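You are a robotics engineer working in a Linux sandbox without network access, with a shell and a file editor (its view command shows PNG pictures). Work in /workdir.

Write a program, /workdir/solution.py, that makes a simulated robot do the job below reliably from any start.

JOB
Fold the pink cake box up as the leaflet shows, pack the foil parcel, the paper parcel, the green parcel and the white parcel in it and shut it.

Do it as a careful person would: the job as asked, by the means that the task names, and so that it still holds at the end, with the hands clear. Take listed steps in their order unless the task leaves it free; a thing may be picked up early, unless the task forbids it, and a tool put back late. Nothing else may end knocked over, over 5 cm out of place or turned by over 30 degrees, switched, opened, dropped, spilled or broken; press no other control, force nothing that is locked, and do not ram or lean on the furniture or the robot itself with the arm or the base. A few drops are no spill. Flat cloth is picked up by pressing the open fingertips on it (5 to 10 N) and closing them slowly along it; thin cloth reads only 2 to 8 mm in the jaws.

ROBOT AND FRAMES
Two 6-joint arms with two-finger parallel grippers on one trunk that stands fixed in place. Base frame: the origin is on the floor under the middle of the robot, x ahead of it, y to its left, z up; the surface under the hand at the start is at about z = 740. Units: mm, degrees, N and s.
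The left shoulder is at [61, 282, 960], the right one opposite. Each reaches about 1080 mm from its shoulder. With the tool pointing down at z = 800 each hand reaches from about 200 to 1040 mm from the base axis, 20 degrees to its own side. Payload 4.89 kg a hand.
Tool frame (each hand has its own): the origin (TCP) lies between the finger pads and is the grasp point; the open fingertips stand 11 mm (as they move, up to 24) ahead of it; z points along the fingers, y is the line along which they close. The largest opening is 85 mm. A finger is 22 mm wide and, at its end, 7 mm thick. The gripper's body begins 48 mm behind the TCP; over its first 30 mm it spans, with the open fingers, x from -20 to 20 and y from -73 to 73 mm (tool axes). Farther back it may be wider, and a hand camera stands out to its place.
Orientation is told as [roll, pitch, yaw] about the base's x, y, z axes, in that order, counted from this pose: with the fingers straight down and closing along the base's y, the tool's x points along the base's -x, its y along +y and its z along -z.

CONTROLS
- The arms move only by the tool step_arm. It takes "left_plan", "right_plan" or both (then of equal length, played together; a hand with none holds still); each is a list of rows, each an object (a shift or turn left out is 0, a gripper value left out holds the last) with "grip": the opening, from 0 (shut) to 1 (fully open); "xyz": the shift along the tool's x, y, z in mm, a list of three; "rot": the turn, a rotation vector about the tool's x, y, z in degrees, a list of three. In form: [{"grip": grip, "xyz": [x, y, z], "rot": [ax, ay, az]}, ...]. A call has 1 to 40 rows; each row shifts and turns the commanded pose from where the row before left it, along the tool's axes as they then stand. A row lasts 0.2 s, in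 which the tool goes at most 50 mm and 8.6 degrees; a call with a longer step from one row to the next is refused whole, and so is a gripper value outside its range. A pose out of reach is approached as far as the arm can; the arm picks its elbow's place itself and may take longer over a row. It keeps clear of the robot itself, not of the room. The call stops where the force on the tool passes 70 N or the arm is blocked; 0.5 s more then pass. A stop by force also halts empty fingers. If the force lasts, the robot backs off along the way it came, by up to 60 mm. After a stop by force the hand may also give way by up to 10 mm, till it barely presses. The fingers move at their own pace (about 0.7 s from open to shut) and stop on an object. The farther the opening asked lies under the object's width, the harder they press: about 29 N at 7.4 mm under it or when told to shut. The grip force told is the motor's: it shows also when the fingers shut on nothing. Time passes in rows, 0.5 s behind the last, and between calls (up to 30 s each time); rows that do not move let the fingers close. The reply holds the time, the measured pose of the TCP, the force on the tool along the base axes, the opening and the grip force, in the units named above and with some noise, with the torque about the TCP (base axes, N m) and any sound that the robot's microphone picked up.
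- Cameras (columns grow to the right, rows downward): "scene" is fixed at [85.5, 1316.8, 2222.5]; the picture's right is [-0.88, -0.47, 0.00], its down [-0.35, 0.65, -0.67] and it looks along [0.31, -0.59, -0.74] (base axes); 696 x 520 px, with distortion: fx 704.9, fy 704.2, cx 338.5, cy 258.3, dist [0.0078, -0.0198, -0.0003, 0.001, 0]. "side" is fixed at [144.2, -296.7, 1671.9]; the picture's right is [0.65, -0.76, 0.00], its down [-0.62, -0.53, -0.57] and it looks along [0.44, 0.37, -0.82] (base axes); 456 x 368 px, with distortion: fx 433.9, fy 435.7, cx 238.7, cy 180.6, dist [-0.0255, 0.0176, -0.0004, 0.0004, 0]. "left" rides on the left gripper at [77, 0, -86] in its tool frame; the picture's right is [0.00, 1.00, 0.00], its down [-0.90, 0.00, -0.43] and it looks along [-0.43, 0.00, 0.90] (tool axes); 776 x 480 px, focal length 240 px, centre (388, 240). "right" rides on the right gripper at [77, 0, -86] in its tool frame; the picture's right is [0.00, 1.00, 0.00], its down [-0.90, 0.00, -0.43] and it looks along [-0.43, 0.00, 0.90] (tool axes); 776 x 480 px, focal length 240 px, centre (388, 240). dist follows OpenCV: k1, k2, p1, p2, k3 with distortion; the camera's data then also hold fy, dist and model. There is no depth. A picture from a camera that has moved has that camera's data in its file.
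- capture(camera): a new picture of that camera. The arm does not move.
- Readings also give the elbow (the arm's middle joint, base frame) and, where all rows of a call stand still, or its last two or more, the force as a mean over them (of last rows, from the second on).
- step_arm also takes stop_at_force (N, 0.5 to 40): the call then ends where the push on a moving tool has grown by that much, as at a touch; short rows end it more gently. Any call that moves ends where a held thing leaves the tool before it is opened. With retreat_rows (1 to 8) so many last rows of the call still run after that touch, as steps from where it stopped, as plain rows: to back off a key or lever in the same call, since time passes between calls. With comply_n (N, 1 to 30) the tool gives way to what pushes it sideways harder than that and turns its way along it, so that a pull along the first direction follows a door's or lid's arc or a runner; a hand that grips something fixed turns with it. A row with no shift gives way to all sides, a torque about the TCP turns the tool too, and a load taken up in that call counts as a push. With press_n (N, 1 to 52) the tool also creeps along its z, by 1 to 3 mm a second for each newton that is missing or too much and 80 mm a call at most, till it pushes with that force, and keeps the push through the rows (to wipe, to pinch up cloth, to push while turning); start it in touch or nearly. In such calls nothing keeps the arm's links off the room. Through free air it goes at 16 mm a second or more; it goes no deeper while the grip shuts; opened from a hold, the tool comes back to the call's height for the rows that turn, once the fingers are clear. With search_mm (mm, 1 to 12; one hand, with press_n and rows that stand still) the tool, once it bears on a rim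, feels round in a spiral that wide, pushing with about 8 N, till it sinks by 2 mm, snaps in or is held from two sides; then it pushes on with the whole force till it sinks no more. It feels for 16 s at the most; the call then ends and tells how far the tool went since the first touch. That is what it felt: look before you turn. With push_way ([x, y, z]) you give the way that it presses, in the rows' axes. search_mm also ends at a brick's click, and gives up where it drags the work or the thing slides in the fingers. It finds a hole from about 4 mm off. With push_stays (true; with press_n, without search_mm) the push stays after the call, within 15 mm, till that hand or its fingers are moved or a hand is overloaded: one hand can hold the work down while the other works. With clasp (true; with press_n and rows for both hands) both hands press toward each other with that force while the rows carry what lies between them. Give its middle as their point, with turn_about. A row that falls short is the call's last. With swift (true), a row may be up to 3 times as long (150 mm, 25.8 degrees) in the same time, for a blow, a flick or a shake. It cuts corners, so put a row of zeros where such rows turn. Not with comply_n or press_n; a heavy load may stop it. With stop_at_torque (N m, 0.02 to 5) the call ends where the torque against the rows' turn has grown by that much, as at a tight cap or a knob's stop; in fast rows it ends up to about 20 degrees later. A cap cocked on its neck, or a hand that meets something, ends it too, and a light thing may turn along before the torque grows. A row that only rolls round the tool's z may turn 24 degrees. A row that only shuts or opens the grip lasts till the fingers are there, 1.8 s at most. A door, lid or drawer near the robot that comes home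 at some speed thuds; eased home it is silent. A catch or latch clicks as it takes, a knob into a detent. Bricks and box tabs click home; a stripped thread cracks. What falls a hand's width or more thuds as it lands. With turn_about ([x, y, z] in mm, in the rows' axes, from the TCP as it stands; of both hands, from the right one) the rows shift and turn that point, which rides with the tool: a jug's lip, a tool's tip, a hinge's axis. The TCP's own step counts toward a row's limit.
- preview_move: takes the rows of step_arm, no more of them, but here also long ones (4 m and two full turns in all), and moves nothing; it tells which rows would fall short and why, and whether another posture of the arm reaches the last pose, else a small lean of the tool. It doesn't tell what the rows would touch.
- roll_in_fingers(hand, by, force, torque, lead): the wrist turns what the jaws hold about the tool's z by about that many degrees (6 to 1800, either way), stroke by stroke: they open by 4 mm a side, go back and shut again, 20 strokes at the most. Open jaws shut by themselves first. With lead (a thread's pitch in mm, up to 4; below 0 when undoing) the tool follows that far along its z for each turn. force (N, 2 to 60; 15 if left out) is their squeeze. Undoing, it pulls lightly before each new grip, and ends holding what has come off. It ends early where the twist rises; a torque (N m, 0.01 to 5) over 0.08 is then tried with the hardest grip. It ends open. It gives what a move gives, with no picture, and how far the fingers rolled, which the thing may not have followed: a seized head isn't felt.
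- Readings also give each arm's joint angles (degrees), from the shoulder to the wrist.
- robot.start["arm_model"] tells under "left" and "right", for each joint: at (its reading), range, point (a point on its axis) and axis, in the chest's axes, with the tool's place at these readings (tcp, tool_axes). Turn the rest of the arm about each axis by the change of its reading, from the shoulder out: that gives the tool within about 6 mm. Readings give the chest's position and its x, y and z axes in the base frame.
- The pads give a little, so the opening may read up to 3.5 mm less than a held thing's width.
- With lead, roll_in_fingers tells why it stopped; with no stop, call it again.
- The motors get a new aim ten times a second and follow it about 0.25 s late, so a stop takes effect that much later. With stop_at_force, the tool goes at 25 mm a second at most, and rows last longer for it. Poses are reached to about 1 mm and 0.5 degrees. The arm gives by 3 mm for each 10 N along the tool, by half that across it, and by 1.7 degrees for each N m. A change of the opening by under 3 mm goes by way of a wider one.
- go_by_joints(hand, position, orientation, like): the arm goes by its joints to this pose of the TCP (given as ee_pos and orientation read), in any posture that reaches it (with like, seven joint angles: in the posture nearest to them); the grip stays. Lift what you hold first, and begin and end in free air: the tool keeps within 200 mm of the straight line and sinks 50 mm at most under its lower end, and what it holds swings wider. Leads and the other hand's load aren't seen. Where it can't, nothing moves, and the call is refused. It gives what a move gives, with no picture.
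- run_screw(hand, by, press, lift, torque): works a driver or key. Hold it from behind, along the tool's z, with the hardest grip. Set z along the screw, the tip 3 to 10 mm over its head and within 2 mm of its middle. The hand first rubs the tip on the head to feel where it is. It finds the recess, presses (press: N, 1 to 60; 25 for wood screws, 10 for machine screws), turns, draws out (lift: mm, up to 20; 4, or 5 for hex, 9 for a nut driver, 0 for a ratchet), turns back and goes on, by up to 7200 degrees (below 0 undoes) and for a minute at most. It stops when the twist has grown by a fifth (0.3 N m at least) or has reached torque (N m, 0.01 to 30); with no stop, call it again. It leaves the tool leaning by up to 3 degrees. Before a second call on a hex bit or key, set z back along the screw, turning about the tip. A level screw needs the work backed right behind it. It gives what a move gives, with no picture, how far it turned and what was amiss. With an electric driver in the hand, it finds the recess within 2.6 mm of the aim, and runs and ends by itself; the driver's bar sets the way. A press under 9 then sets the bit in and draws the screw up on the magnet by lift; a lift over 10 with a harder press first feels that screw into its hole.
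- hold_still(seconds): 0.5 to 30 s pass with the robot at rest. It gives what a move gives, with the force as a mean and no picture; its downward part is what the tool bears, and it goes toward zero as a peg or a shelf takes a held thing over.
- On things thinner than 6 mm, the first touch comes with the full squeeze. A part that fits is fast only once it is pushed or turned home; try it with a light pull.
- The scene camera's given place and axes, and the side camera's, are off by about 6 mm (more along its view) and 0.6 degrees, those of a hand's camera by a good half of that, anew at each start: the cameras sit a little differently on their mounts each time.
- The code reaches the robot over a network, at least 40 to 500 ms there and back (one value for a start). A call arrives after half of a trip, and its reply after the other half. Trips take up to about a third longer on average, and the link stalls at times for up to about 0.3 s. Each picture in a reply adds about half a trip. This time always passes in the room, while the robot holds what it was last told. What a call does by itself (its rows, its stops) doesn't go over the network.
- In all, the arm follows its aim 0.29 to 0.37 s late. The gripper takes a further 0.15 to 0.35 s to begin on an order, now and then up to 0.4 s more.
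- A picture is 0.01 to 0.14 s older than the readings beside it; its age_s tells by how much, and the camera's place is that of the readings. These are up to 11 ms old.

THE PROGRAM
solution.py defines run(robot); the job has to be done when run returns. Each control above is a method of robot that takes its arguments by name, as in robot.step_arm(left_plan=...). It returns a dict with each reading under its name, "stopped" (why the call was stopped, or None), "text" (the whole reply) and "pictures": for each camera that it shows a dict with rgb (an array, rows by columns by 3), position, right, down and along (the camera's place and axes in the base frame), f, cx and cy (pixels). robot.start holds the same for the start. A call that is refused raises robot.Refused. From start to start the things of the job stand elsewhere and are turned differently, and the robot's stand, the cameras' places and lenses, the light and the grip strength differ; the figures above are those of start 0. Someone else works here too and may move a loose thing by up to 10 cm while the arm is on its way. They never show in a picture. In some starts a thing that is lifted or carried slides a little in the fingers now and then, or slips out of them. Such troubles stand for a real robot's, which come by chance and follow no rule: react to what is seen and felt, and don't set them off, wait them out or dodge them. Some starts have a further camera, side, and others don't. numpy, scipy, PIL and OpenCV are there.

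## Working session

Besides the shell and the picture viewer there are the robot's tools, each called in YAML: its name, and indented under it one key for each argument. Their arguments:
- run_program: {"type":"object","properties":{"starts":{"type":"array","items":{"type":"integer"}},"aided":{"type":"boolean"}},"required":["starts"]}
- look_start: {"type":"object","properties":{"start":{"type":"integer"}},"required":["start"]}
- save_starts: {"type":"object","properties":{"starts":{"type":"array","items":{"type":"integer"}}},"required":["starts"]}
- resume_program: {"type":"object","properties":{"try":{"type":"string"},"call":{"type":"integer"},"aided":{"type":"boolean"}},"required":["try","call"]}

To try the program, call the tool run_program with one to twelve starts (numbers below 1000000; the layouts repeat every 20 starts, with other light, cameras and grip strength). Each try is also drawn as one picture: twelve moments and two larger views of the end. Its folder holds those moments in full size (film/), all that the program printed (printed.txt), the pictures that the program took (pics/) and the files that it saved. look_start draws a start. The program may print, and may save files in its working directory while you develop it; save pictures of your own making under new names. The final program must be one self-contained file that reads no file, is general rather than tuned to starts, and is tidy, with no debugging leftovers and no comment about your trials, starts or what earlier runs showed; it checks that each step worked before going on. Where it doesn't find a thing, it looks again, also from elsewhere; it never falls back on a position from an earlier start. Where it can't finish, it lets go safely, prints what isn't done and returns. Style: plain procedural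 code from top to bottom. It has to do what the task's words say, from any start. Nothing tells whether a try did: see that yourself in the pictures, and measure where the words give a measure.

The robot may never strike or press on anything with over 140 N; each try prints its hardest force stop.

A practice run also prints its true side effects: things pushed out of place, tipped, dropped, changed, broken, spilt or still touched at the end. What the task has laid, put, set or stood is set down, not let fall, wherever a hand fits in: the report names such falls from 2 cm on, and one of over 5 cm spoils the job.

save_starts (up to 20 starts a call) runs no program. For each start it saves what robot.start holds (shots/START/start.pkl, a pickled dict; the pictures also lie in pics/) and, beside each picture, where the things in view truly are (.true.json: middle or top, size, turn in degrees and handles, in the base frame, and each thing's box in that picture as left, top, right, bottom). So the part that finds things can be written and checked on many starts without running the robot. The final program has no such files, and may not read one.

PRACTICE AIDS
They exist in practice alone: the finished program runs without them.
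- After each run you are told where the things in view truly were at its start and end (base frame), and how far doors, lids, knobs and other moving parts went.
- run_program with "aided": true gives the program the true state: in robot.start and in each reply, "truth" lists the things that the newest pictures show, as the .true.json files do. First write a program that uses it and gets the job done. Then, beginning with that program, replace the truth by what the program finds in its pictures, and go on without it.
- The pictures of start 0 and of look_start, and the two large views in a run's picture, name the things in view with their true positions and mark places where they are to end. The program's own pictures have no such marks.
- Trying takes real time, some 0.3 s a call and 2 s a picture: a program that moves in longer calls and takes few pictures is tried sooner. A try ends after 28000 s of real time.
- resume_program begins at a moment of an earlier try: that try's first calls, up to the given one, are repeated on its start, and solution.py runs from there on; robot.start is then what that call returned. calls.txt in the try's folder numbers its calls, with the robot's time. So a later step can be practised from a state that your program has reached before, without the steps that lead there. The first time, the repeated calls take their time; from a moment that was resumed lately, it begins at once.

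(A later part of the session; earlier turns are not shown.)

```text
truly, parts that move: pink cake box lid turns from 90 (shut) to 0 (open) degrees: 0 at the start, -54.7 to 90.7 on the way, 90.7 at the end; pink cake box back wall turns from 90 (shut) to 0 (open) degrees: -0 at the start, -0.1 to 156 on the way, 91.2 at the end; pink cake box left lid wing turns from 90 (shut) to 0 (open) degrees: 0 at the start, 0 to 151.1 on the way, 89.8 at the end; pink cake box tuck flap turns from 90 (shut) to 0 (open) degrees: -0 at the start, -23.7 to 112.5 on the way, 88.9 at the end; pink cake box right lid wing turns from 90 (shut) to 0 (open) degrees: 0 at the start, 0 to 147.2 on the way, 89.1 at the end; pink cake box left back ear turns from 90 (shut) to 0 (open) degrees: 0 at the start, -28.4 to 139.6 on the way, 89.6 at the end; pink cake box right back ear turns from 90 (shut) to 0 (open) degrees: 0 at the start, -52.4 to 135.6 on the way, 89.6 at the end; pink cake box left outer wall turns from 90 (shut) to 0 (open) degrees: 0 at the start, -0.3 to 90.4 on the way, 89.5 at the end
The box is folded, packed and shut.

start 33: the program ran to its end; ended at 1581 s after 518 calls; force stops 0; side effects: none; picture: runs/045_start33/film.png
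truly, at the start (base frame, mm): pink cake box middle [422.0, 107.0, 741.0], turned -124.0 degrees; foil parcel middle [492.0, -184.0, 756.0], turned -96.0 degrees; pink cake box inside top [426.0, 105.0, 742.0], turned -124.0 degrees; paper parcel middle [554.0, -188.0, 756.0], turned -97.0 degrees; green parcel middle [616.0, -193.0, 755.0], turned -98.0 degrees; white parcel middle [678.0, -197.0, 755.0], turned -99.0 degrees; pink cake box left back ear middle [577.0, 163.0, 741.0], turned to -0.0 degrees (shut 90.0, open 0.0); pink cake box left outer wall middle [500.0, 221.0, 741.0], turned to -0.0 degrees (shut 90.0, open 0.0); pink cake box back wall middle [503.0, 52.0, 741.0], turned to 0.0 degrees (shut 90.0, open 0.0); pink cake box left wall top middle [519.0, 250.0, 741.0], turned to 0.0 degrees (shut 90.0, open 0.0); pink cake box left lid wing middle [654.0, 97.0, 741.0], turned to -0.0 degrees (shut 90.0, open 0.0); pink cake box left inner wall middle [538.0, 278.0, 741.0], turned to 0.0 degrees (shut 90.0, open 0.0); pink cake box lid middle [583.0, -2.0, 741.0], turned to -0.1 degrees (shut 90.0, open 0.0); blue dish cloth middle [590.0, -547.0, 759.0], its own corners [[685.0, -608.0, 743.0], [638.0, -516.0, 742.0], [553.0, -456.0, 741.0], [549.0, -658.0, 742.0]], 26% lying open; pink cake box left front ear middle [417.0, 272.0, 741.0], turned to -0.0 degrees (shut 90.0, open 0.0); pink cake box front wall middle [341.0, 162.0, 741.0], turned to -0.0 degrees (shut 90.0, open 0.0)
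truly, at the end (base frame, mm): pink cake box middle [463.0, 154.0, 741.0], turned -78.0 degrees; foil parcel middle [448.0, 225.0, 752.0], turned -166.0 degrees; pink cake box inside top [467.0, 154.0, 742.0], turned -78.0 degrees; paper parcel middle [481.0, 82.0, 752.0], turned -168.0 degrees; green parcel middle [454.0, 189.0, 752.0], turned -164.0 degrees; white parcel middle [471.0, 136.0, 752.0], turned -168.0 degrees; pink cake box right wall top middle [485.0, 52.0, 805.0], turned to 83.4 degrees (shut 90.0, open 0.0); serving tray middle [585.0, -191.0, 745.0], turned -97.0 degrees; pink cake box right front ear middle [446.0, 44.0, 774.0], turned to 89.6 degrees (shut 90.0, open 0.0); pink cake box right lid wing middle [482.0, 58.0, 778.0], turned to 89.1 degrees (shut 90.0, open 0.0); pink cake box right outer wall middle [485.0, 50.0, 773.0], turned to 89.6 degrees (shut 90.0, open 0.0); pink cake box right inner wall middle [484.0, 55.0, 774.0], turned to 95.9 degrees (shut 90.0, open 0.0); pink cake box right back ear middle [520.0, 60.0, 771.0], turned to 89.6 degrees (shut 90.0, open 0.0); pink cake box lid middle [462.0, 154.0, 803.0], turned to 90.6 degrees (shut 90.0, open 0.0)
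truly, parts that move: pink cake box left back ear turns from 90 (shut) to 0 (open) degrees: -0 at the start, -31.4 to 138 on the way, 89.6 at the end; pink cake box left outer wall turns from 90 (shut) to 0 (open) degrees: -0 at the start, -0.1 to 90.4 on the way, 89.6 at the end; pink cake box back wall turns from 90 (shut) to 0 (open) degrees: 0 at the start, -0.1 to 157.2 on the way, 91.2 at the end; pink cake box left wall top turns from 90 (shut) to 0 (open) degrees: 0 at the start, -0.7 to 91.1 on the way, 86.5 at the end; pink cake box left lid wing turns from 90 (shut) to 0 (open) degrees: -0 at the start, -0 to 147.7 on the way, 89.1 at the end; pink cake box left inner wall turns from 90 (shut) to 0 (open) degrees: 0 at the start, 0 to 130.3 on the way, 92.9 at the end; pink cake box lid turns from 90 (shut) to 0 (open) degrees: -0.1 at the start, -55.9 to 90.6 on the way, 90.6 at the end; pink cake box left front ear turns from 90 (shut) to 0 (open) degrees: -0 at the start, -21 to 142.1 on the way, 89.6 at the end
While trying to raise the right wall: the finger lost the edge
While trying to pack the paper parcel: the right hand was stopped: stopped in row 8 (right hand): the held thing left the tool; the commanded pose is now the measured one
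The box is folded, packed and shut.

start 40: the program ran to its end; ended at 1500 s after 465 calls; force stops 0; side effects: none; picture: runs/045_start40/film.png
truly, at the start (base frame, mm): pink cake box middle [616.0, 230.0, 741.0], turned -99.0 degrees; foil parcel middle [575.0, -90.0, 754.0], turned 163.0 degrees; pink cake box inside top [620.0, 230.0, 742.0], turned -99.0 degrees; paper parcel middle [559.0, -150.0, 754.0], turned 162.0 degrees; green parcel middle [542.0, -210.0, 754.0], turned 161.0 degrees; white parcel middle [526.0, -270.0, 754.0], turned 160.0 degrees; pink cake box front wall middle [519.0, 245.0, 741.0], turned to 0.0 degrees (shut 90.0, open 0.0); blue dish cloth middle [740.0, -497.0, 759.0], its own corners [[835.0, -558.0, 743.0], [788.0, -466.0, 742.0], [703.0, -406.0, 741.0], [699.0, -608.0, 742.0]], 26% lying open; pink cake box right front ear middle [500.0, 114.0, 741.0], turned to -0.0 degrees (shut 90.0, open 0.0); pink cake box right outer wall middle [595.0, 94.0, 741.0], turned to 0.0 degrees (shut 90.0, open 0.0); serving tray middle [550.0, -180.0, 745.0], turned 162.0 degrees; pink cake box right wall top middle [590.0, 60.0, 741.0], turned to 0.0 degrees (shut 90.0, open 0.0); pink cake box right inner wall middle [585.0, 27.0, 741.0], turned to 0.0 degrees (shut 90.0, open 0.0); pink cake box left front ear middle [540.0, 377.0, 741.0], turned to -0.0 degrees (shut 90.0, open 0.0); pink cake box back wall middle [713.0, 216.0, 741.0], turned to -0.0 degrees (shut 90.0, open 0.0); pink cake box right back ear middle [691.0, 84.0, 741.0], turned to 0.0 degrees (shut 90.0, open 0.0)
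truly, at the end (base frame, mm): pink cake box middle [445.0, 167.0, 741.0], turned -80.0 degrees; foil parcel middle [434.0, 245.0, 752.0], turned -169.0 degrees; pink cake box inside top [449.0, 168.0, 742.0], turned -80.0 degrees; paper parcel middle [459.0, 98.0, 752.0], turned -171.0 degrees; green parcel middle [438.0, 210.0, 752.0], turned -169.0 degrees; white parcel middle [450.0, 153.0, 752.0], turned -170.0 degrees; serving tray middle [550.0, -180.0, 745.0], turned 162.0 degrees; pink cake box right wall top middle [463.0, 65.0, 805.0], turned to 84.7 degrees (shut 90.0, open 0.0); pink cake box right front ear middle [425.0, 59.0, 773.0], turned to 89.6 degrees (shut 90.0, open 0.0); pink cake box right outer wall middle [463.0, 63.0, 773.0], turned to 89.6 degrees (shut 90.0, open 0.0); pink cake box right lid wing middle [460.0, 71.0, 778.0], turned to 90.0 degrees (shut 90.0, open 0.0); pink cake box right inner wall middle [462.0, 68.0, 774.0], turned to 94.7 degrees (shut 90.0, open 0.0); pink cake box right back ear middle [498.0, 71.0, 771.0], turned to 89.6 degrees (shut 90.0, open 0.0)
truly, parts that move: pink cake box front wall turns from 90 (shut) to 0 (open) degrees: 0 at the start, 0 to 148.9 on the way, 86.2 at the end; pink cake box right front ear turns from 90 (shut) to 0 (open) degrees: -0 at the start, -19.2 to 141.3 on the way, 89.6 at the end; pink cake box right outer wall turns from 90 (shut) to 0 (open) degrees: 0 at the start, -0.5 to 90.4 on the way, 89.6 at the end; pink cake box right wall top turns from 90 (shut) to 0 (open) degrees: 0 at the start, -0.7 to 90.3 on the way, 84.7 at the end; pink cake box right inner wall turns from 90 (shut) to 0 (open) degrees: 0 at the start, 0 to 125.3 on the way, 94.7 at the end; pink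 cake box left front ear turns from 90 (shut) to 0 (open) degrees: -0 at the start, -19.2 to 141 on the way, 89.6 at the end; pink cake box back wall turns from 90 (shut) to 0 (open) degrees: -0 at the start, -0.1 to 156.2 on the way, 91.2 at the end; pink cake box right back ear turns from 90 (shut) to 0 (open) degrees: 0 at the start, -53.3 to 140.4 on the way, 89.6 at the end
The box is folded, packed and shut.

start 42: the program ran to its end; ended at 1573 s after 473 calls; force stops 0; side effects: none; picture: runs/045_start42/film.png
truly, at the start (base frame, mm): pink cake box middle [435.0, 213.0, 741.0], turned -115.0 degrees; foil parcel middle [418.0, -214.0, 754.0], turned -55.0 degrees; pink cake box inside top [439.0, 211.0, 742.0], turned -115.0 degrees; paper parcel middle [468.0, -176.0, 754.0], turned -56.0 degrees; green parcel middle [518.0, -139.0, 754.0], turned -57.0 degrees; white parcel middle [567.0, -102.0, 754.0], turned -58.0 degrees; serving tray middle [493.0, -158.0, 745.0], turned -56.0 degrees; pink cake box right lid wing middle [562.0, 19.0, 741.0], turned to 0.0 degrees (shut 90.0, open 0.0); pink cake box left back ear middle [579.0, 292.0, 741.0], turned to 0.0 degrees (shut 90.0, open 0.0); cake box leaflet middle [813.0, 557.0, 873.0], turned -88.0 degrees; pink cake box left lid wing middle [665.0, 239.0, 741.0], turned to 0.0 degrees (shut 90.0, open 0.0); pink cake box right back ear middle [466.0, 51.0, 741.0], turned to 0.0 degrees (shut 90.0, open 0.0); pink cake box left inner wall middle [523.0, 399.0, 741.0], turned to 0.0 degrees (shut 90.0, open 0.0); pink cake box left wall top middle [508.0, 369.0, 741.0], turned to 0.0 degrees (shut 90.0, open 0.0); pink cake box left outer wall middle [494.0, 338.0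, 741.0], turned to 0.0 degrees (shut 90.0, open 0.0); pink cake box right inner wall middle [348.0, 26.0, 741.0], turned to 0.0 degrees (shut 90.0, open 0.0)
truly, at the end (base frame, mm): pink cake box middle [453.0, 149.0, 741.0], turned -78.0 degrees; foil parcel middle [438.0, 220.0, 752.0], turned 13.0 degrees; pink cake box inside top [457.0, 150.0, 742.0], turned -78.0 degrees; paper parcel middle [471.0, 74.0, 752.0], turned 11.0 degrees; green parcel middle [448.0, 186.0, 752.0], turned 13.0 degrees; white parcel middle [461.0, 129.0, 752.0], turned 12.0 degrees; serving tray middle [493.0, -158.0, 745.0], turned -56.0 degrees; pink cake box right wall top middle [474.0, 47.0, 805.0], turned to 82.0 degrees (shut 90.0, open 0.0); pink cake box right front ear middle [436.0, 40.0, 774.0], turned to 89.6 degrees (shut 90.0, open 0.0); pink cake box right lid wing middle [471.0, 53.0, 778.0], turned to 89.4 degrees (shut 90.0, open 0.0); pink cake box right outer wall middle [474.0, 45.0, 773.0], turned to 89.6 degrees (shut 90.0, open 0.0); pink cake box right inner wall middle [473.0, 50.0, 774.0], turned to 97.3 degrees (shut 90.0, open 0.0); pink cake box right back ear middle [509.0, 55.0, 771.0], turned to 89.6 degrees (shut 90.0, open 0.0); pink cake box lid middle [453.0, 149.0, 803.0], turned to 90.6 degrees (shut 90.0, open 0.0)
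truly, parts that move: pink cake box right lid wing turns from 90 (shut) to 0 (open) degrees: 0 at the start, 0 to 150.1 on the way, 89.4 at the end; pink cake box left back ear turns from 90 (shut) to 0 (open) degrees: 0 at the start, -31.4 to 141.5 on the way, 89.6 at the end; pink cake box left lid wing turns from 90 (shut) to 0 (open) degrees: 0 at the start, 0 to 150.1 on the way, 89.5 at the end; pink cake box right back ear turns from 90 (shut) to 0 (open) degrees: 0 at the start, -56.5 to 139.4 on the way, 89.6 at the end; pink cake box left inner wall turns from 90 (shut) to 0 (open) degrees: 0 at the start, 0 to 131.3 on the way, 93.3 at the end; pink cake box left wall top turns from 90 (shut) to 0 (open) degrees: 0 at the start, -0.6 to 90.4 on the way, 85.8 at the end; pink cake box left outer wall turns from 90 (shut) to 0 (open) degrees: 0 at the start, -0.1 to 90.9 on the way, 89.6 at the end; pink cake box right inner wall turns from 90 (shut) to 0 (open) degrees: 0 at the start, 0 to 126.8 on the way, 97.3 at the end
The box is folded, packed and shut.

start 48: the program ran to its end; ended at 1296 s after 394 calls; force stops 0; side effects: none; picture: runs/045_start48/film.png
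truly, at the start (base frame, mm): pink cake box middle [494.0, 174.0, 741.0], turned -88.0 degrees; foil parcel middle [523.0, -333.0, 754.0], turned -21.0 degrees; pink cake box inside top [498.0, 174.0, 742.0], turned -88.0 degrees; paper parcel middle [544.0, -274.0, 754.0], turned -22.0 degrees; green parcel middle [564.0, -215.0, 754.0], turned -23.0 degrees; white parcel middle [584.0, -157.0, 754.0], turned -24.0 degrees; serving tray middle [554.0, -245.0, 745.0], turned -22.0 degrees; blue dish cloth middle [640.0, -547.0, 759.0], its own corners [[735.0, -608.0, 743.0], [688.0, -516.0, 742.0], [603.0, -456.0, 741.0], [599.0, -658.0, 742.0]], 26% lying open; pink cake box back wall middle [592.0, 178.0, 741.0], turned to -0.0 degrees (shut 90.0, open 0.0); pink cake box left outer wall middle [489.0, 312.0, 741.0], turned to 0.0 degrees (shut 90.0, open 0.0); red tea towel middle [408.0, -552.0, 758.0], its own corners [[400.0, -653.0, 741.0], [349.0, -539.0, 743.0], [368.0, -453.0, 745.0], [514.0, -544.0, 741.0]], 21% lying open; pink cake box left back ear middle [585.0, 311.0, 741.0], turned to 0.0 degrees (shut 90.0, open 0.0); pink cake box front wall middle [396.0, 170.0, 741.0], turned to 0.0 degrees (shut 90.0, open 0.0); pink cake box left wall top middle [488.0, 346.0, 741.0], turned to 0.0 degrees (shut 90.0, open 0.0); pink cake box right outer wall middle [499.0, 36.0, 741.0], turned to 0.0 degrees (shut 90.0, open 0.0); pink cake box lid middle [689.0, 181.0, 741.0], turned to 0.0 degrees (shut 90.0, open 0.0)
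truly, at the end (base frame, mm): pink cake box middle [467.0, 160.0, 741.0], turned -80.0 degrees; foil parcel middle [523.0, -333.0, 754.0], turned -21.0 degrees; pink cake box inside top [471.0, 161.0, 742.0], turned -80.0 degrees; paper parcel middle [544.0, -274.0, 754.0], turned -22.0 degrees; green parcel middle [564.0, -215.0, 754.0], turned -23.0 degrees; white parcel middle [584.0, -157.0, 754.0], turned -24.0 degrees; pink cake box right lid wing middle [574.0, 78.0, 873.0], turned to 86.1 degrees (shut 90.0, open 0.0); serving tray middle [554.0, -245.0, 745.0], turned -22.0 degrees; pink cake box right wall top middle [484.0, 58.0, 805.0], turned to 83.2 degrees (shut 90.0, open 0.0); pink cake box right front ear middle [445.0, 51.0, 774.0], turned to 89.5 degrees (shut 90.0, open 0.0); pink cake box right outer wall middle [484.0, 56.0, 773.0], turned to 89.6 degrees (shut 90.0, open 0.0); pink cake box right inner wall middle [484.0, 61.0, 774.0], turned to 96.1 degrees (shut 90.0, open 0.0); pink cake box right back ear middle [523.0, 65.0, 774.0], turned to 89.5 degrees (shut 90.0, open 0.0); pink cake box tuck flap middle [605.0, 184.0, 937.0], turned to 54.0 degrees (shut 90.0, open 0.0)
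truly, parts that move: pink cake box back wall turns from 90 (shut) to 0 (open) degrees: -0 at the start, -0.1 to 156.1 on the way, 84.5 at the end; pink cake box left outer wall turns from 90 (shut) to 0 (open) degrees: 0 at the start, -0.3 to 90.4 on the way, 89.6 at the end; pink cake box left back ear turns from 90 (shut) to 0 (open) degrees: 0 at the start, -28.8 to 138.2 on the way, 89.5 at the end; pink cake box front wall turns from 90 (shut) to 0 (open) degrees: 0 at the start, 0 to 149.2 on the way, 84.8 at the end; pink cake box left wall top turns from 90 (shut) to 0 (open) degrees: 0 at the start, -0.6 to 88.8 on the way, 84.8 at the end; pink cake box right outer wall turns from 90 (shut) to 0 (open) degrees: 0 at the start, -0.3 to 90.4 on the way, 89.6 at the end; pink cake box lid turns from 90 (shut) to 0 (open) degrees: 0 at the start, -54.1 to 1.8 on the way, -31 at the end; pink cake box right wall top turns from 90 (shut) to 0 (open) degrees: 0 at the start, -0.5 to 88.5 on the way, 83.2 at the end
While trying to pack the foil parcel: the foil parcel was not found
While trying to pack the foil parcel: the foil parcel was not found
While trying to pack the foil parcel: the foil parcel was not found
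While trying to pack the foil parcel: the foil parcel was not found
Not done, nor what follows it: pack the foil parcel

start 49: the program ran to its end; ended at 1586 s after 456 calls; force stops 0; side effects: none; picture: runs/045_start49/film.png
truly, at the start (base frame, mm): pink cake box middle [479.0, 164.0, 741.0], turned -120.0 degrees; foil parcel middle [494.0, -163.0, 754.0], turned -95.0 degrees; pink cake box inside top [482.0, 162.0, 742.0], turned -120.0 degrees; paper parcel middle [556.0, -167.0, 754.0], turned -96.0 degrees; green parcel middle [618.0, -170.0, 754.0], turned -97.0 degrees; white parcel middle [680.0, -174.0, 754.0], turned -98.0 degrees; cake box leaflet middle [790.0, 485.0, 873.0], turned -72.0 degrees; serving tray middle [587.0, -169.0, 745.0], turned -96.0 degrees; pink cake box left inner wall middle [581.0, 343.0, 741.0], turned to 0.0 degrees (shut 90.0, open 0.0); pink cake box left back ear middle [628.0, 232.0, 741.0], turned to 0.0 degrees (shut 90.0, open 0.0); pink cake box left wall top middle [564.0, 314.0, 741.0], turned to 0.0 degrees (shut 90.0, open 0.0); pink cake box left outer wall middle [547.0, 284.0, 741.0], turned to 0.0 degrees (shut 90.0, open 0.0); pink cake box left lid wing middle [710.0, 173.0, 741.0], turned to 0.0 degrees (shut 90.0, open 0.0); pink cake box right lid wing middle [590.0, -39.0, 741.0], turned to 0.0 degrees (shut 90.0, open 0.0); pink cake box left front ear middle [461.0, 327.0, 741.0], turned to -0.0 degrees (shut 90.0, open 0.0); pink cake box back wall middle [564.0, 116.0, 741.0], turned to -0.0 degrees (shut 90.0, open 0.0)
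truly, at the end (base frame, mm): pink cake box middle [459.0, 157.0, 741.0], turned -78.0 degrees; foil parcel middle [445.0, 229.0, 752.0], turned -167.0 degrees; pink cake box inside top [463.0, 158.0, 742.0], turned -78.0 degrees; paper parcel middle [478.0, 86.0, 752.0], turned -169.0 degrees; green parcel middle [453.0, 195.0, 752.0], turned -166.0 degrees; white parcel middle [467.0, 138.0, 752.0], turned -168.0 degrees; pink cake box right wall top middle [480.0, 56.0, 805.0], turned to 82.1 degrees (shut 90.0, open 0.0); serving tray middle [587.0, -169.0, 745.0], turned -96.0 degrees; pink cake box right front ear middle [441.0, 48.0, 774.0], turned to 89.6 degrees (shut 90.0, open 0.0); pink cake box right outer wall middle [480.0, 54.0, 773.0], turned to 89.6 degrees (shut 90.0, open 0.0); pink cake box right lid wing middle [477.0, 62.0, 778.0], turned to 90.2 degrees (shut 90.0, open 0.0); pink cake box right inner wall middle [479.0, 59.0, 774.0], turned to 97.2 degrees (shut 90.0, open 0.0); pink cake box right back ear middle [515.0, 63.0, 771.0], turned to 89.6 degrees (shut 90.0, open 0.0); pink cake box lid middle [459.0, 157.0, 803.0], turned to 90.6 degrees (shut 90.0, open 0.0)
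truly, parts that move: pink cake box left inner wall turns from 90 (shut) to 0 (open) degrees: 0 at the start, 0 to 130.8 on the way, 95.1 at the end; pink cake box left back ear turns from 90 (shut) to 0 (open) degrees: 0 at the start, -35.5 to 138.9 on the way, 89.6 at the end; pink cake box left wall top turns from 90 (shut) to 0 (open) degrees: 0 at the start, -0.6 to 88.8 on the way, 84.3 at the end; pink cake box left outer wall turns from 90 (shut) to 0 (open) degrees: 0 at the start, -0.3 to 90.4 on the way, 89.6 at the end; pink cake box left lid wing turns from 90 (shut) to 0 (open) degrees: 0 at the start, 0 to 147.6 on the way, 89.1 at the end; pink cake box right lid wing turns from 90 (shut) to 0 (open) degrees: 0 at the start, 0 to 151.8 on the way, 90.2 at the end; pink cake box left front ear turns from 90 (shut) to 0 (open) degrees: -0 at the start, -18.1 to 142.2 on the way, 89.6 at the end; pink cake box back wall turns from 90 (shut) to 0 (open) degrees: -0 at the start, -0.1 to 159 on the way, 91.2 at the end
The box is folded, packed and shut.

start 52: the program ran to its end; ended at 1372 s after 456 calls; force stops 0; side effects: none; picture: runs/045_start52/film.png
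truly, at the start (base frame, mm): pink cake box middle [512.0, 260.0, 741.0], turned -121.0 degrees; foil parcel middle [760.0, -190.0, 754.0], turned 54.0 degrees; pink cake box inside top [515.0, 258.0, 742.0], turned -121.0 degrees; paper parcel middle [708.0, -155.0, 754.0], turned 53.0 degrees; green parcel middle [657.0, -120.0, 754.0], turned 52.0 degrees; white parcel middle [606.0, -85.0, 754.0], turned 51.0 degrees; blue dish cloth middle [690.0, -448.0, 759.0], its own corners [[785.0, -509.0, 743.0], [738.0, -417.0, 742.0], [653.0, -357.0, 741.0], [648.0, -558.0, 742.0]], 26% lying open; serving tray middle [683.0, -137.0, 745.0], turned 53.0 degrees; pink cake box back wall middle [596.0, 210.0, 741.0], turned to -0.0 degrees (shut 90.0, open 0.0); pink cake box left back ear middle [663.0, 325.0, 741.0], turned to 0.0 degrees (shut 90.0, open 0.0); pink cake box lid middle [679.0, 161.0, 741.0], turned to 0.0 degrees (shut 90.0, open 0.0); pink cake box left lid wing middle [743.0, 264.0, 741.0], turned to 0.0 degrees (shut 90.0, open 0.0); pink cake box left outer wall middle [582.0, 379.0, 741.0], turned to 0.0 degrees (shut 90.0, open 0.0); pink cake box left wall top middle [600.0, 408.0, 741.0], turned to 0.0 degrees (shut 90.0, open 0.0); pink cake box left inner wall middle [617.0, 437.0, 741.0], turned to 0.0 degrees (shut 90.0, open 0.0); red tea towel middle [458.0, -452.0, 758.0], its own corners [[450.0, -553.0, 741.0], [399.0, -440.0, 743.0], [418.0, -353.0, 745.0], [564.0, -444.0, 741.0]], 21% lying open
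truly, at the end (base frame, mm): pink cake box middle [455.0, 148.0, 741.0], turned -79.0 degrees; foil parcel middle [442.0, 220.0, 752.0], turned 12.0 degrees; pink cake box inside top [459.0, 149.0, 742.0], turned -79.0 degrees; paper parcel middle [472.0, 75.0, 752.0], turned 10.0 degrees; green parcel middle [451.0, 186.0, 752.0], turned 12.0 degrees; white parcel middle [463.0, 129.0, 752.0], turned 11.0 degrees; pink cake box right wall top middle [475.0, 46.0, 805.0], turned to 84.7 degrees (shut 90.0, open 0.0); pink cake box right front ear middle [437.0, 39.0, 774.0], turned to 89.6 degrees (shut 90.0, open 0.0); pink cake box right lid wing middle [473.0, 52.0, 778.0], turned to 89.6 degrees (shut 90.0, open 0.0); pink cake box right outer wall middle [476.0, 44.0, 773.0], turned to 89.6 degrees (shut 90.0, open 0.0); pink cake box right inner wall middle [475.0, 49.0, 774.0], turned to 94.6 degrees (shut 90.0, open 0.0); pink cake box right back ear middle [510.0, 53.0, 771.0], turned to 89.6 degrees (shut 90.0, open 0.0); serving tray middle [683.0, -137.0, 745.0], turned 53.0 degrees; red tea towel middle [458.0, -452.0, 758.0], its own corners [[450.0, -553.0, 741.0], [399.0, -440.0, 743.0], [418.0, -353.0, 745.0], [564.0, -444.0, 741.0]], 21% lying open; pink cake box lid middle [455.0, 148.0, 803.0], turned to 90.6 degrees (shut 90.0, open 0.0)
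truly, parts that move: pink cake box back wall turns from 90 (shut) to 0 (open) degrees: -0 at the start, -0.1 to 156 on the way, 91.2 at the end; pink cake box left back ear turns from 90 (shut) to 0 (open) degrees: 0 at the start, -28.4 to 138.2 on the way, 89.6 at the end; pink cake box lid turns from 90 (shut) to 0 (open) degrees: 0 at the start, -53.1 to 90.6 on the way, 90.6 at the end; pink cake box left lid wing turns from 90 (shut) to 0 (open) degrees: 0 at the start, 0 to 150.4 on the way, 89.7 at the end; pink cake box left outer wall turns from 90 (shut) to 0 (open) degrees: 0 at the start, -0.1 to 90.6 on the way, 89.6 at the end; pink cake box left wall top turns from 90 (shut) to 0 (open) degrees: 0 at the start, -0.6 to 90.8 on the way, 87.3 at the end; pink cake box left inner wall turns from 90 (shut) to 0 (open) degrees: 0 at the start, 0 to 130.6 on the way, 92.1 at the end; pink cake box right back ear turns from 90 (shut) to 0 (open) degrees: 0 at the start, -52.6 to 137.7 on the way, 89.6 at the end
The box is folded, packed and shut.

start 54: the program ran to its end; ended at 1439 s after 482 calls; force stops 0; side effects: none; picture: runs/045_start54/film.png
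truly, at the start (base frame, mm): pink cake box middle [470.0, 261.0, 741.0], turned -108.0 degrees; foil parcel middle [626.0, -141.0, 754.0], turned 112.0 degrees; pink cake box inside top [474.0, 260.0, 742.0], turned -108.0 degrees; paper parcel middle [570.0, -166.0, 754.0], turned 111.0 degrees; green parcel middle [513.0, -191.0, 754.0], turned 110.0 degrees; white parcel middle [456.0, -216.0, 754.0], turned 109.0 degrees; pink cake box left back ear middle [603.0, 358.0, 741.0], turned to 0.0 degrees (shut 90.0, open 0.0); pink cake box left lid wing middle [695.0, 316.0, 741.0], turned to 0.0 degrees (shut 90.0, open 0.0); pink cake box back wall middle [563.0, 231.0, 741.0], turned to -0.0 degrees (shut 90.0, open 0.0); pink cake box lid middle [655.0, 201.0, 741.0], turned to 0.0 degrees (shut 90.0, open 0.0); pink cake box left outer wall middle [513.0, 392.0, 741.0], turned to 0.0 degrees (shut 90.0, open 0.0); pink cake box left wall top middle [524.0, 425.0, 741.0], turned to 0.0 degrees (shut 90.0, open 0.0); serving tray middle [541.0, -178.0, 745.0], turned 111.0 degrees; pink cake box left inner wall middle [534.0, 457.0, 741.0], turned to 0.0 degrees (shut 90.0, open 0.0); pink cake box tuck flap middle [744.0, 171.0, 741.0], turned to -0.0 degrees (shut 90.0, open 0.0); blue dish cloth middle [590.0, -448.0, 759.0], its own corners [[685.0, -509.0, 743.0], [638.0, -417.0, 742.0], [553.0, -357.0, 741.0], [548.0, -558.0, 742.0]], 26% lying open
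truly, at the end (base frame, mm): pink cake box middle [453.0, 153.0, 741.0], turned -78.0 degrees; foil parcel middle [445.0, 227.0, 752.0], turned 12.0 degrees; paper parcel middle [474.0, 82.0, 752.0], turned 10.0 degrees; green parcel middle [456.0, 193.0, 752.0], turned 12.0 degrees; white parcel middle [467.0, 136.0, 752.0], turned 12.0 degrees; serving tray middle [541.0, -178.0, 745.0], turned 111.0 degrees; pink cake box right wall top middle [474.0, 51.0, 805.0], turned to 83.0 degrees (shut 90.0, open 0.0); pink cake box right front ear middle [436.0, 43.0, 774.0], turned to 89.6 degrees (shut 90.0, open 0.0); cake box leaflet middle [735.0, 653.0, 873.0], turned -76.0 degrees; pink cake box right lid wing middle [471.0, 56.0, 778.0], turned to 89.1 degrees (shut 90.0, open 0.0); pink cake box right outer wall middle [474.0, 49.0, 773.0], turned to 89.6 degrees (shut 90.0, open 0.0); pink cake box right inner wall middle [473.0, 54.0, 774.0], turned to 96.3 degrees (shut 90.0, open 0.0); pink cake box lid middle [453.0, 153.0, 803.0], turned to 90.6 degrees (shut 90.0, open 0.0); red tea towel middle [358.0, -452.0, 758.0], its own corners [[350.0, -553.0, 741.0], [299.0, -440.0, 743.0], [318.0, -353.0, 745.0], [464.0, -444.0, 741.0]], 21% lying open
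truly, parts that move: pink cake box left back ear turns from 90 (shut) to 0 (open) degrees: 0 at the start, -31.7 to 141 on the way, 89.6 at the end; pink cake box left lid wing turns from 90 (shut) to 0 (open) degrees: 0 at the start, 0 to 145.9 on the way, 89.1 at the end; pink cake box back wall turns from 90 (shut) to 0 (open) degrees: -0 at the start, -0.1 to 157.4 on the way, 91.2 at the end; pink cake box lid turns from 90 (shut) to 0 (open) degrees: 0 at the start, -55 to 90.6 on the way, 90.6 at the end; pink cake box left outer wall turns from 90 (shut) to 0 (open) degrees: 0 at the start, -0.1 to 90.4 on the way, 89.5 at the end; pink cake box left wall top turns from 90 (shut) to 0 (open) degrees: 0 at the start, -0.8 to 90.8 on the way, 86.5 at the end; pink cake box left inner wall turns from 90 (shut) to 0 (open) degrees: 0 at the start, 0 to 130.3 on the way, 92.7 at the end; pink cake box tuck flap turns from 90 (shut) to 0 (open) degrees: -0 at the start, -9.4 to 112.4 on the way, 88.9 at the end
The box is folded, packed and shut.

start 57: the program ran to its end; ended at 1496 s after 476 calls; force stops 0; side effects: none; picture: runs/045_start57/film.png
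truly, at the start (base frame, mm): pink cake box middle [409.0, 170.0, 741.0], turned -107.0 degrees; foil parcel middle [410.0, -280.0, 754.0], turned -52.0 degrees; pink cake box inside top [413.0, 169.0, 742.0], turned -107.0 degrees; paper parcel middle [458.0, -241.0, 754.0], turned -53.0 degrees; green parcel middle [506.0, -201.0, 754.0], turned -54.0 degrees; white parcel middle [554.0, -162.0, 754.0], turned -55.0 degrees; serving tray middle [482.0, -222.0, 745.0], turned -53.0 degrees; pink cake box back wall middle [503.0, 142.0, 741.0], turned to -0.0 degrees (shut 90.0, open 0.0); pink cake box lid middle [596.0, 114.0, 741.0], turned to 0.0 degrees (shut 90.0, open 0.0); pink cake box left lid wing middle [633.0, 231.0, 741.0], turned to 0.0 degrees (shut 90.0, open 0.0); pink cake box left back ear middle [539.0, 270.0, 741.0], turned to 0.0 degrees (shut 90.0, open 0.0); pink cake box right lid wing middle [563.0, -3.0, 741.0], turned to 0.0 degrees (shut 90.0, open 0.0); pink cake box right back ear middle [463.0, 15.0, 741.0], turned to 0.0 degrees (shut 90.0, open 0.0); blue dish cloth middle [640.0, -598.0, 759.0], its own corners [[735.0, -659.0, 743.0], [688.0, -567.0, 742.0], [603.0, -507.0, 741.0], [598.0, -708.0, 742.0]], 26% lying open; pink cake box tuck flap middle [686.0, 88.0, 741.0], turned to -0.0 degrees (shut 90.0, open 0.0); red tea towel middle [408.0, -602.0, 758.0], its own corners [[400.0, -703.0, 741.0], [349.0, -590.0, 743.0], [368.0, -503.0, 745.0], [514.0, -594.0, 741.0]], 21% lying open
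truly, at the end (base frame, mm): pink cake box middle [455.0, 158.0, 741.0], turned -80.0 degrees; foil parcel middle [444.0, 229.0, 752.0], turned 11.0 degrees; pink cake box inside top [458.0, 158.0, 742.0], turned -80.0 degrees; paper parcel middle [473.0, 86.0, 752.0], turned 9.0 degrees; green parcel middle [451.0, 194.0, 752.0], turned 11.0 degrees; white parcel middle [461.0, 138.0, 752.0], turned 10.0 degrees; serving tray middle [482.0, -222.0, 745.0], turned -53.0 degrees; pink cake box right wall top middle [472.0, 55.0, 805.0], turned to 81.7 degrees (shut 90.0, open 0.0); pink cake box right front ear middle [433.0, 49.0, 774.0], turned to 89.6 degrees (shut 90.0, open 0.0); pink cake box right outer wall middle [472.0, 53.0, 773.0], turned to 89.6 degrees (shut 90.0, open 0.0); pink cake box right lid wing middle [469.0, 61.0, 778.0], turned to 89.1 degrees (shut 90.0, open 0.0); pink cake box right inner wall middle [472.0, 58.0, 774.0], turned to 97.6 degrees (shut 90.0, open 0.0); pink cake box right back ear middle [507.0, 62.0, 771.0], turned to 89.6 degrees (shut 90.0, open 0.0)
truly, parts that move: pink cake box back wall turns from 90 (shut) to 0 (open) degrees: -0 at the start, -0.1 to 155.8 on the way, 91.2 at the end; pink cake box lid turns from 90 (shut) to 0 (open) degrees: 0 at the start, -54.5 to 90.6 on the way, 90.6 at the end; pink cake box left lid wing turns from 90 (shut) to 0 (open) degrees: 0 at the start, 0 to 146.1 on the way, 89.1 at the end; pink cake box left back ear turns from 90 (shut) to 0 (open) degrees: 0 at the start, -27.9 to 139.8 on the way, 89.6 at the end; pink cake box right lid wing turns from 90 (shut) to 0 (open) degrees: 0 at the start, 0 to 145.9 on the way, 89.1 at the end; pink cake box right back ear turns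 from 90 (shut) to 0 (open) degrees: 0 at the start, -51.8 to 137.7 on the way, 89.6 at the end; pink cake box tuck flap turns from 90 (shut) to 0 (open) degrees: -0 at the start, -8.7 to 107.3 on the way, 88.9 at the end; pink cake box right outer wall turns from 90 (shut) to 0 (open) degrees: 0 at the start, -0.2 to 90.4 on the way, 89.6 at the end
The box is folded, packed and shut.

start 58: the program ran to its end; ended at 1626 s after 480 calls; force stops 0; side effects: none; picture: runs/045_start58/film.png
truly, at the start (base frame, mm): pink cake box middle [545.0, 197.0, 741.0], turned 0.0 degrees; foil parcel middle [434.0, -179.0, 754.0], turned -87.0 degrees; pink cake box inside top [545.0, 201.0, 742.0], turned 0.0 degrees; paper parcel middle [496.0, -174.0, 754.0], turned -88.0 degrees; green parcel middle [558.0, -169.0, 754.0], turned -89.0 degrees; white parcel middle [620.0, -163.0, 754.0], turned -90.0 degrees; serving tray middle [527.0, -172.0, 745.0], turned -88.0 degrees; pink cake box back wall middle [546.0, 295.0, 741.0], turned to -0.0 degrees (shut 90.0, open 0.0); blue dish cloth middle [640.0, -497.0, 759.0], its own corners [[735.0, -558.0, 743.0], [688.0, -466.0, 742.0], [603.0, -406.0, 741.0], [599.0, -608.0, 742.0]], 26% lying open; pink cake box right back ear middle [679.0, 293.0, 741.0], turned to 0.0 degrees (shut 90.0, open 0.0); pink cake box right outer wall middle [683.0, 196.0, 741.0], turned to 0.0 degrees (shut 90.0, open 0.0); pink cake box front wall middle [545.0, 99.0, 741.0], turned to 0.0 degrees (shut 90.0, open 0.0); red tea towel middle [408.0, -502.0, 758.0], its own corners [[400.0, -603.0, 741.0], [349.0, -489.0, 743.0], [368.0, -403.0, 745.0], [514.0, -494.0, 741.0]], 21% lying open; pink cake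 box left back ear middle [413.0, 294.0, 741.0], turned to 0.0 degrees (shut 90.0, open 0.0); pink cake box left outer wall middle [407.0, 197.0, 741.0], turned to 0.0 degrees (shut 90.0, open 0.0); pink cake box lid middle [546.0, 392.0, 741.0], turned to 0.0 degrees (shut 90.0, open 0.0)
truly, at the end (base frame, mm): pink cake box middle [465.0, 152.0, 741.0], turned -78.0 degrees; foil parcel middle [454.0, 223.0, 752.0], turned -167.0 degrees; pink cake box inside top [469.0, 153.0, 742.0], turned -78.0 degrees; paper parcel middle [486.0, 79.0, 752.0], turned -170.0 degrees; green parcel middle [460.0, 189.0, 752.0], turned -167.0 degrees; white parcel middle [474.0, 133.0, 752.0], turned -168.0 degrees; serving tray middle [527.0, -172.0, 745.0], turned -88.0 degrees; pink cake box right wall top middle [486.0, 51.0, 805.0], turned to 82.4 degrees (shut 90.0, open 0.0); pink cake box right front ear middle [448.0, 43.0, 774.0], turned to 89.6 degrees (shut 90.0, open 0.0); pink cake box right lid wing middle [484.0, 56.0, 778.0], turned to 89.1 degrees (shut 90.0, open 0.0); pink cake box right outer wall middle [487.0, 48.0, 773.0], turned to 89.6 degrees (shut 90.0, open 0.0); pink cake box right inner wall middle [486.0, 53.0, 774.0], turned to 96.9 degrees (shut 90.0, open 0.0); pink cake box right back ear middle [521.0, 58.0, 771.0], turned to 89.6 degrees (shut 90.0, open 0.0); cake box leaflet middle [760.0, 593.0, 873.0], turned -77.0 degrees; pink cake box lid middle [465.0, 152.0, 803.0], turned to 90.6 degrees (shut 90.0, open 0.0)
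truly, parts that move: pink cake box back wall turns from 90 (shut) to 0 (open) degrees: -0 at the start, -0.1 to 157.6 on the way, 91.2 at the end; pink cake box right back ear turns from 90 (shut) to 0 (open) degrees: 0 at the start, -58.4 to 140 on the way, 89.6 at the end; pink cake box right outer wall turns from 90 (shut) to 0 (open) degrees: 0 at the start, -0.5 to 90.4 on the way, 89.6 at the end; pink cake box front wall turns from 90 (shut) to 0 (open) degrees: 0 at the start, 0 to 148.8 on the way, 84.7 at the end; pink cake box left back ear turns from 90 (shut) to 0 (open) degrees: 0 at the start, -32.3 to 139 on the way, 89.6 at the end; pink cake box left outer wall turns from 90 (shut) to 0 (open) degrees: 0 at the start, -0.2 to 90.4 on the way, 89.6 at the end; pink cake box lid turns from 90 (shut) to 0 (open) degrees: 0 at the start, -55.7 to 90.6 on the way, 90.6 at the end; pink cake box tuck flap turns from 90 (shut) to 0 (open) degrees: -0 at the start, -22.3 to 115.2 on the way, 88.9 at the end
While trying to pack the paper parcel: the right hand was stopped: stopped in row 2 (right hand): the held thing left the tool; the commanded pose is now the measured one
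The box is folded, packed and shut.
```

```bash
cd /workdir; cp -r src dev/src_045
echo "-- 23"; awk '/fold the tuck flap/,/pack the paper/' runs/045_start23/log.txt | cut -c1-200 | tail -n +12 | head -44; echo "-- 48"; awk '/pack the foil/,0' runs/045_start48/log.txt | cut -c1-170 | head -16
```

```text
-- 23
#19 call 322 t1497 s1061 pack the foil parcel 2mm0.2 1mm0.2
  act
324    parcels white:[-0.1  0.3]0 c1.00 paper:[1.1 1.9]0 c1.00 green:[0.5 0.3]0 c0.99 foil:[1.1 3.4]0 c0.97 unknown:at[ 503.2 -389.8   86.8] c0.64
325 r[ 170 -202  122] F[ 0 -1  0] 
326    parcels foil:[0.1 0.3]-0 c0.99 paper:[-0.3  0.9]0 c0.98
327 r[ 168 -203   49] F[-1  0 -1] w51.2 f[ 195 -221   14]-20
328 r[ 170 -204   11] F[-1  1  0] w51.2 
329 r[ 170 -204    9] F[0 0 0] w35.9 f[ 198 -215   14]-20
330 r[ 168 -205   46] F[0 0 0] w35.9 f[ 197 -215   51]-20
331 r[ 4 37 43] F[-1 -1 11] w35.4 f[31 37 76]0 LID=-31 RIW=91 RWT=89 RW=92 box[427 275 741  28]
332 r[ 3 36 42] F[0 1 0] w35.4 TOUCH 
333 r[ 168 -206   33] F[ 1  0 -2] w35.4 f[ 194 -216   68]-20 RW=88
334 r[ 168 -205    5] F[ 0  1 -1] w35.4 TOUCH f[ 194 -214   40]-20
335 r[ 168 -205    6] F[-1  0  0] w40.6 f[ 193 -214   14]-20
336 r[ 168 -205  118] F[0 0 1] w40.6 
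PRINT While trying to pack the foil parcel: the parcel came down on something
337 r[ 169 -205  198] F[0 0 0] w40.6 
342 == look [426.8 273.   27.9] err[-0.1 -2.6  0.2] LID=-30/-31 RW=94/88 share0.94 cpu1.1 
344    parcels
  act
346    parcels white:[-0.2  0.4]-0 c1.00 paper:[1.2 2.1]0 c1.00 green:[0.5 0.6]0 c0.99 foil:[1.5 1.9]-4 c0.97 unknown:at[ 503.5 -390.1   86.5] c0.65
347 r[ 102 -385  120] F[ 1 -1 -1] 
348    parcels foil:[2.1 0.7]0 c0.98 paper:[-0.5  1.1]0 c0.97 unknown:at[ 655.7 -137.7  169.2] c0.74 EDGE
349 r[ 103 -389   47] F[0 0 0] w51.1 
350 r[ 101 -389   11] F[0 0 0] w51.1 
351 r[ 101 -389    9] F[-1 -1  0] w35.9 
352 r[ 101 -389   46] F[0 0 0] w35.9 f[  99 -387   51]-36
353 r[ 1 37 38] F[-1  0  0] w35.9 f[-2 37 44]0
354 r[ 3 35  7] F[1 0 0] w35.9 TOUCH f[ 1 35 12]0
355 r[ 3 35  7] F[1 0 0] w40.4 
356 r[  3  37 118] F[-1 -1  0] w40.4 
357 r[  4  35 198] F[0 0 0] w40.4 
362 == look [423.4 271.2  28.2] err[-3.5 -4.3  0.5] FW=91/85 LID=-27/-31 LWT=90/84 RW=94/88 share0.92 cpu1.2 
364    parcels foil:[0.2 1.4]0 c0.86
#20 call 364 t1618 s1165 pack the paper parcel 0mm0.2 1mm0.2
-- 48
#19 call 323 t1511 s1114 pack the foil parcel 1mm0.4 1mm0.4
  act
325    parcels green:[-1.1  0.2]-0 c0.99 paper:[-2.1 -1.1]-0 c0.97
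327    parcels green:[ 0.1 -0.6]-0 c0.74 green:[ -41.6 -121. ]2 c0.72
329    parcels
331    parcels green:[2.6 0.3]-1 c0.99 white:[3.4 3.1]-0 c0.75 unknown:at[ 570.  -285.2  157.3] c0.70
332 r[  66 -330  122] F[ 0 -1  0] 
333    parcels green:[-0.7 -1.2]-0 c0.97 paper:[-3.8  6.6]9 c0.61 EDGE
335    parcels green:[-2.6 -0.9]-0 c0.71 unknown:at[ 557.2 -281.8  159.5] c0.62
PRINT While trying to pack the foil parcel: the foil parcel was not found
340 == look [466.7 159.6   9.7] err[-0.2 -0.8  0.4] LID=-30/-31 LWT=90/85 RWT=90/83 RIW=90/96 share0.94 cpu0.9 
342    parcels
  act
344    parcels paper:[-2.6 -1.3]-0 c0.98 green:[-1.5 -0.3]-1 c0.74
346    parcels green:[ 0.1 -0.4]0 c0.74 green:[ -41.5 -120.6]3 c0.72
348    parcels
```

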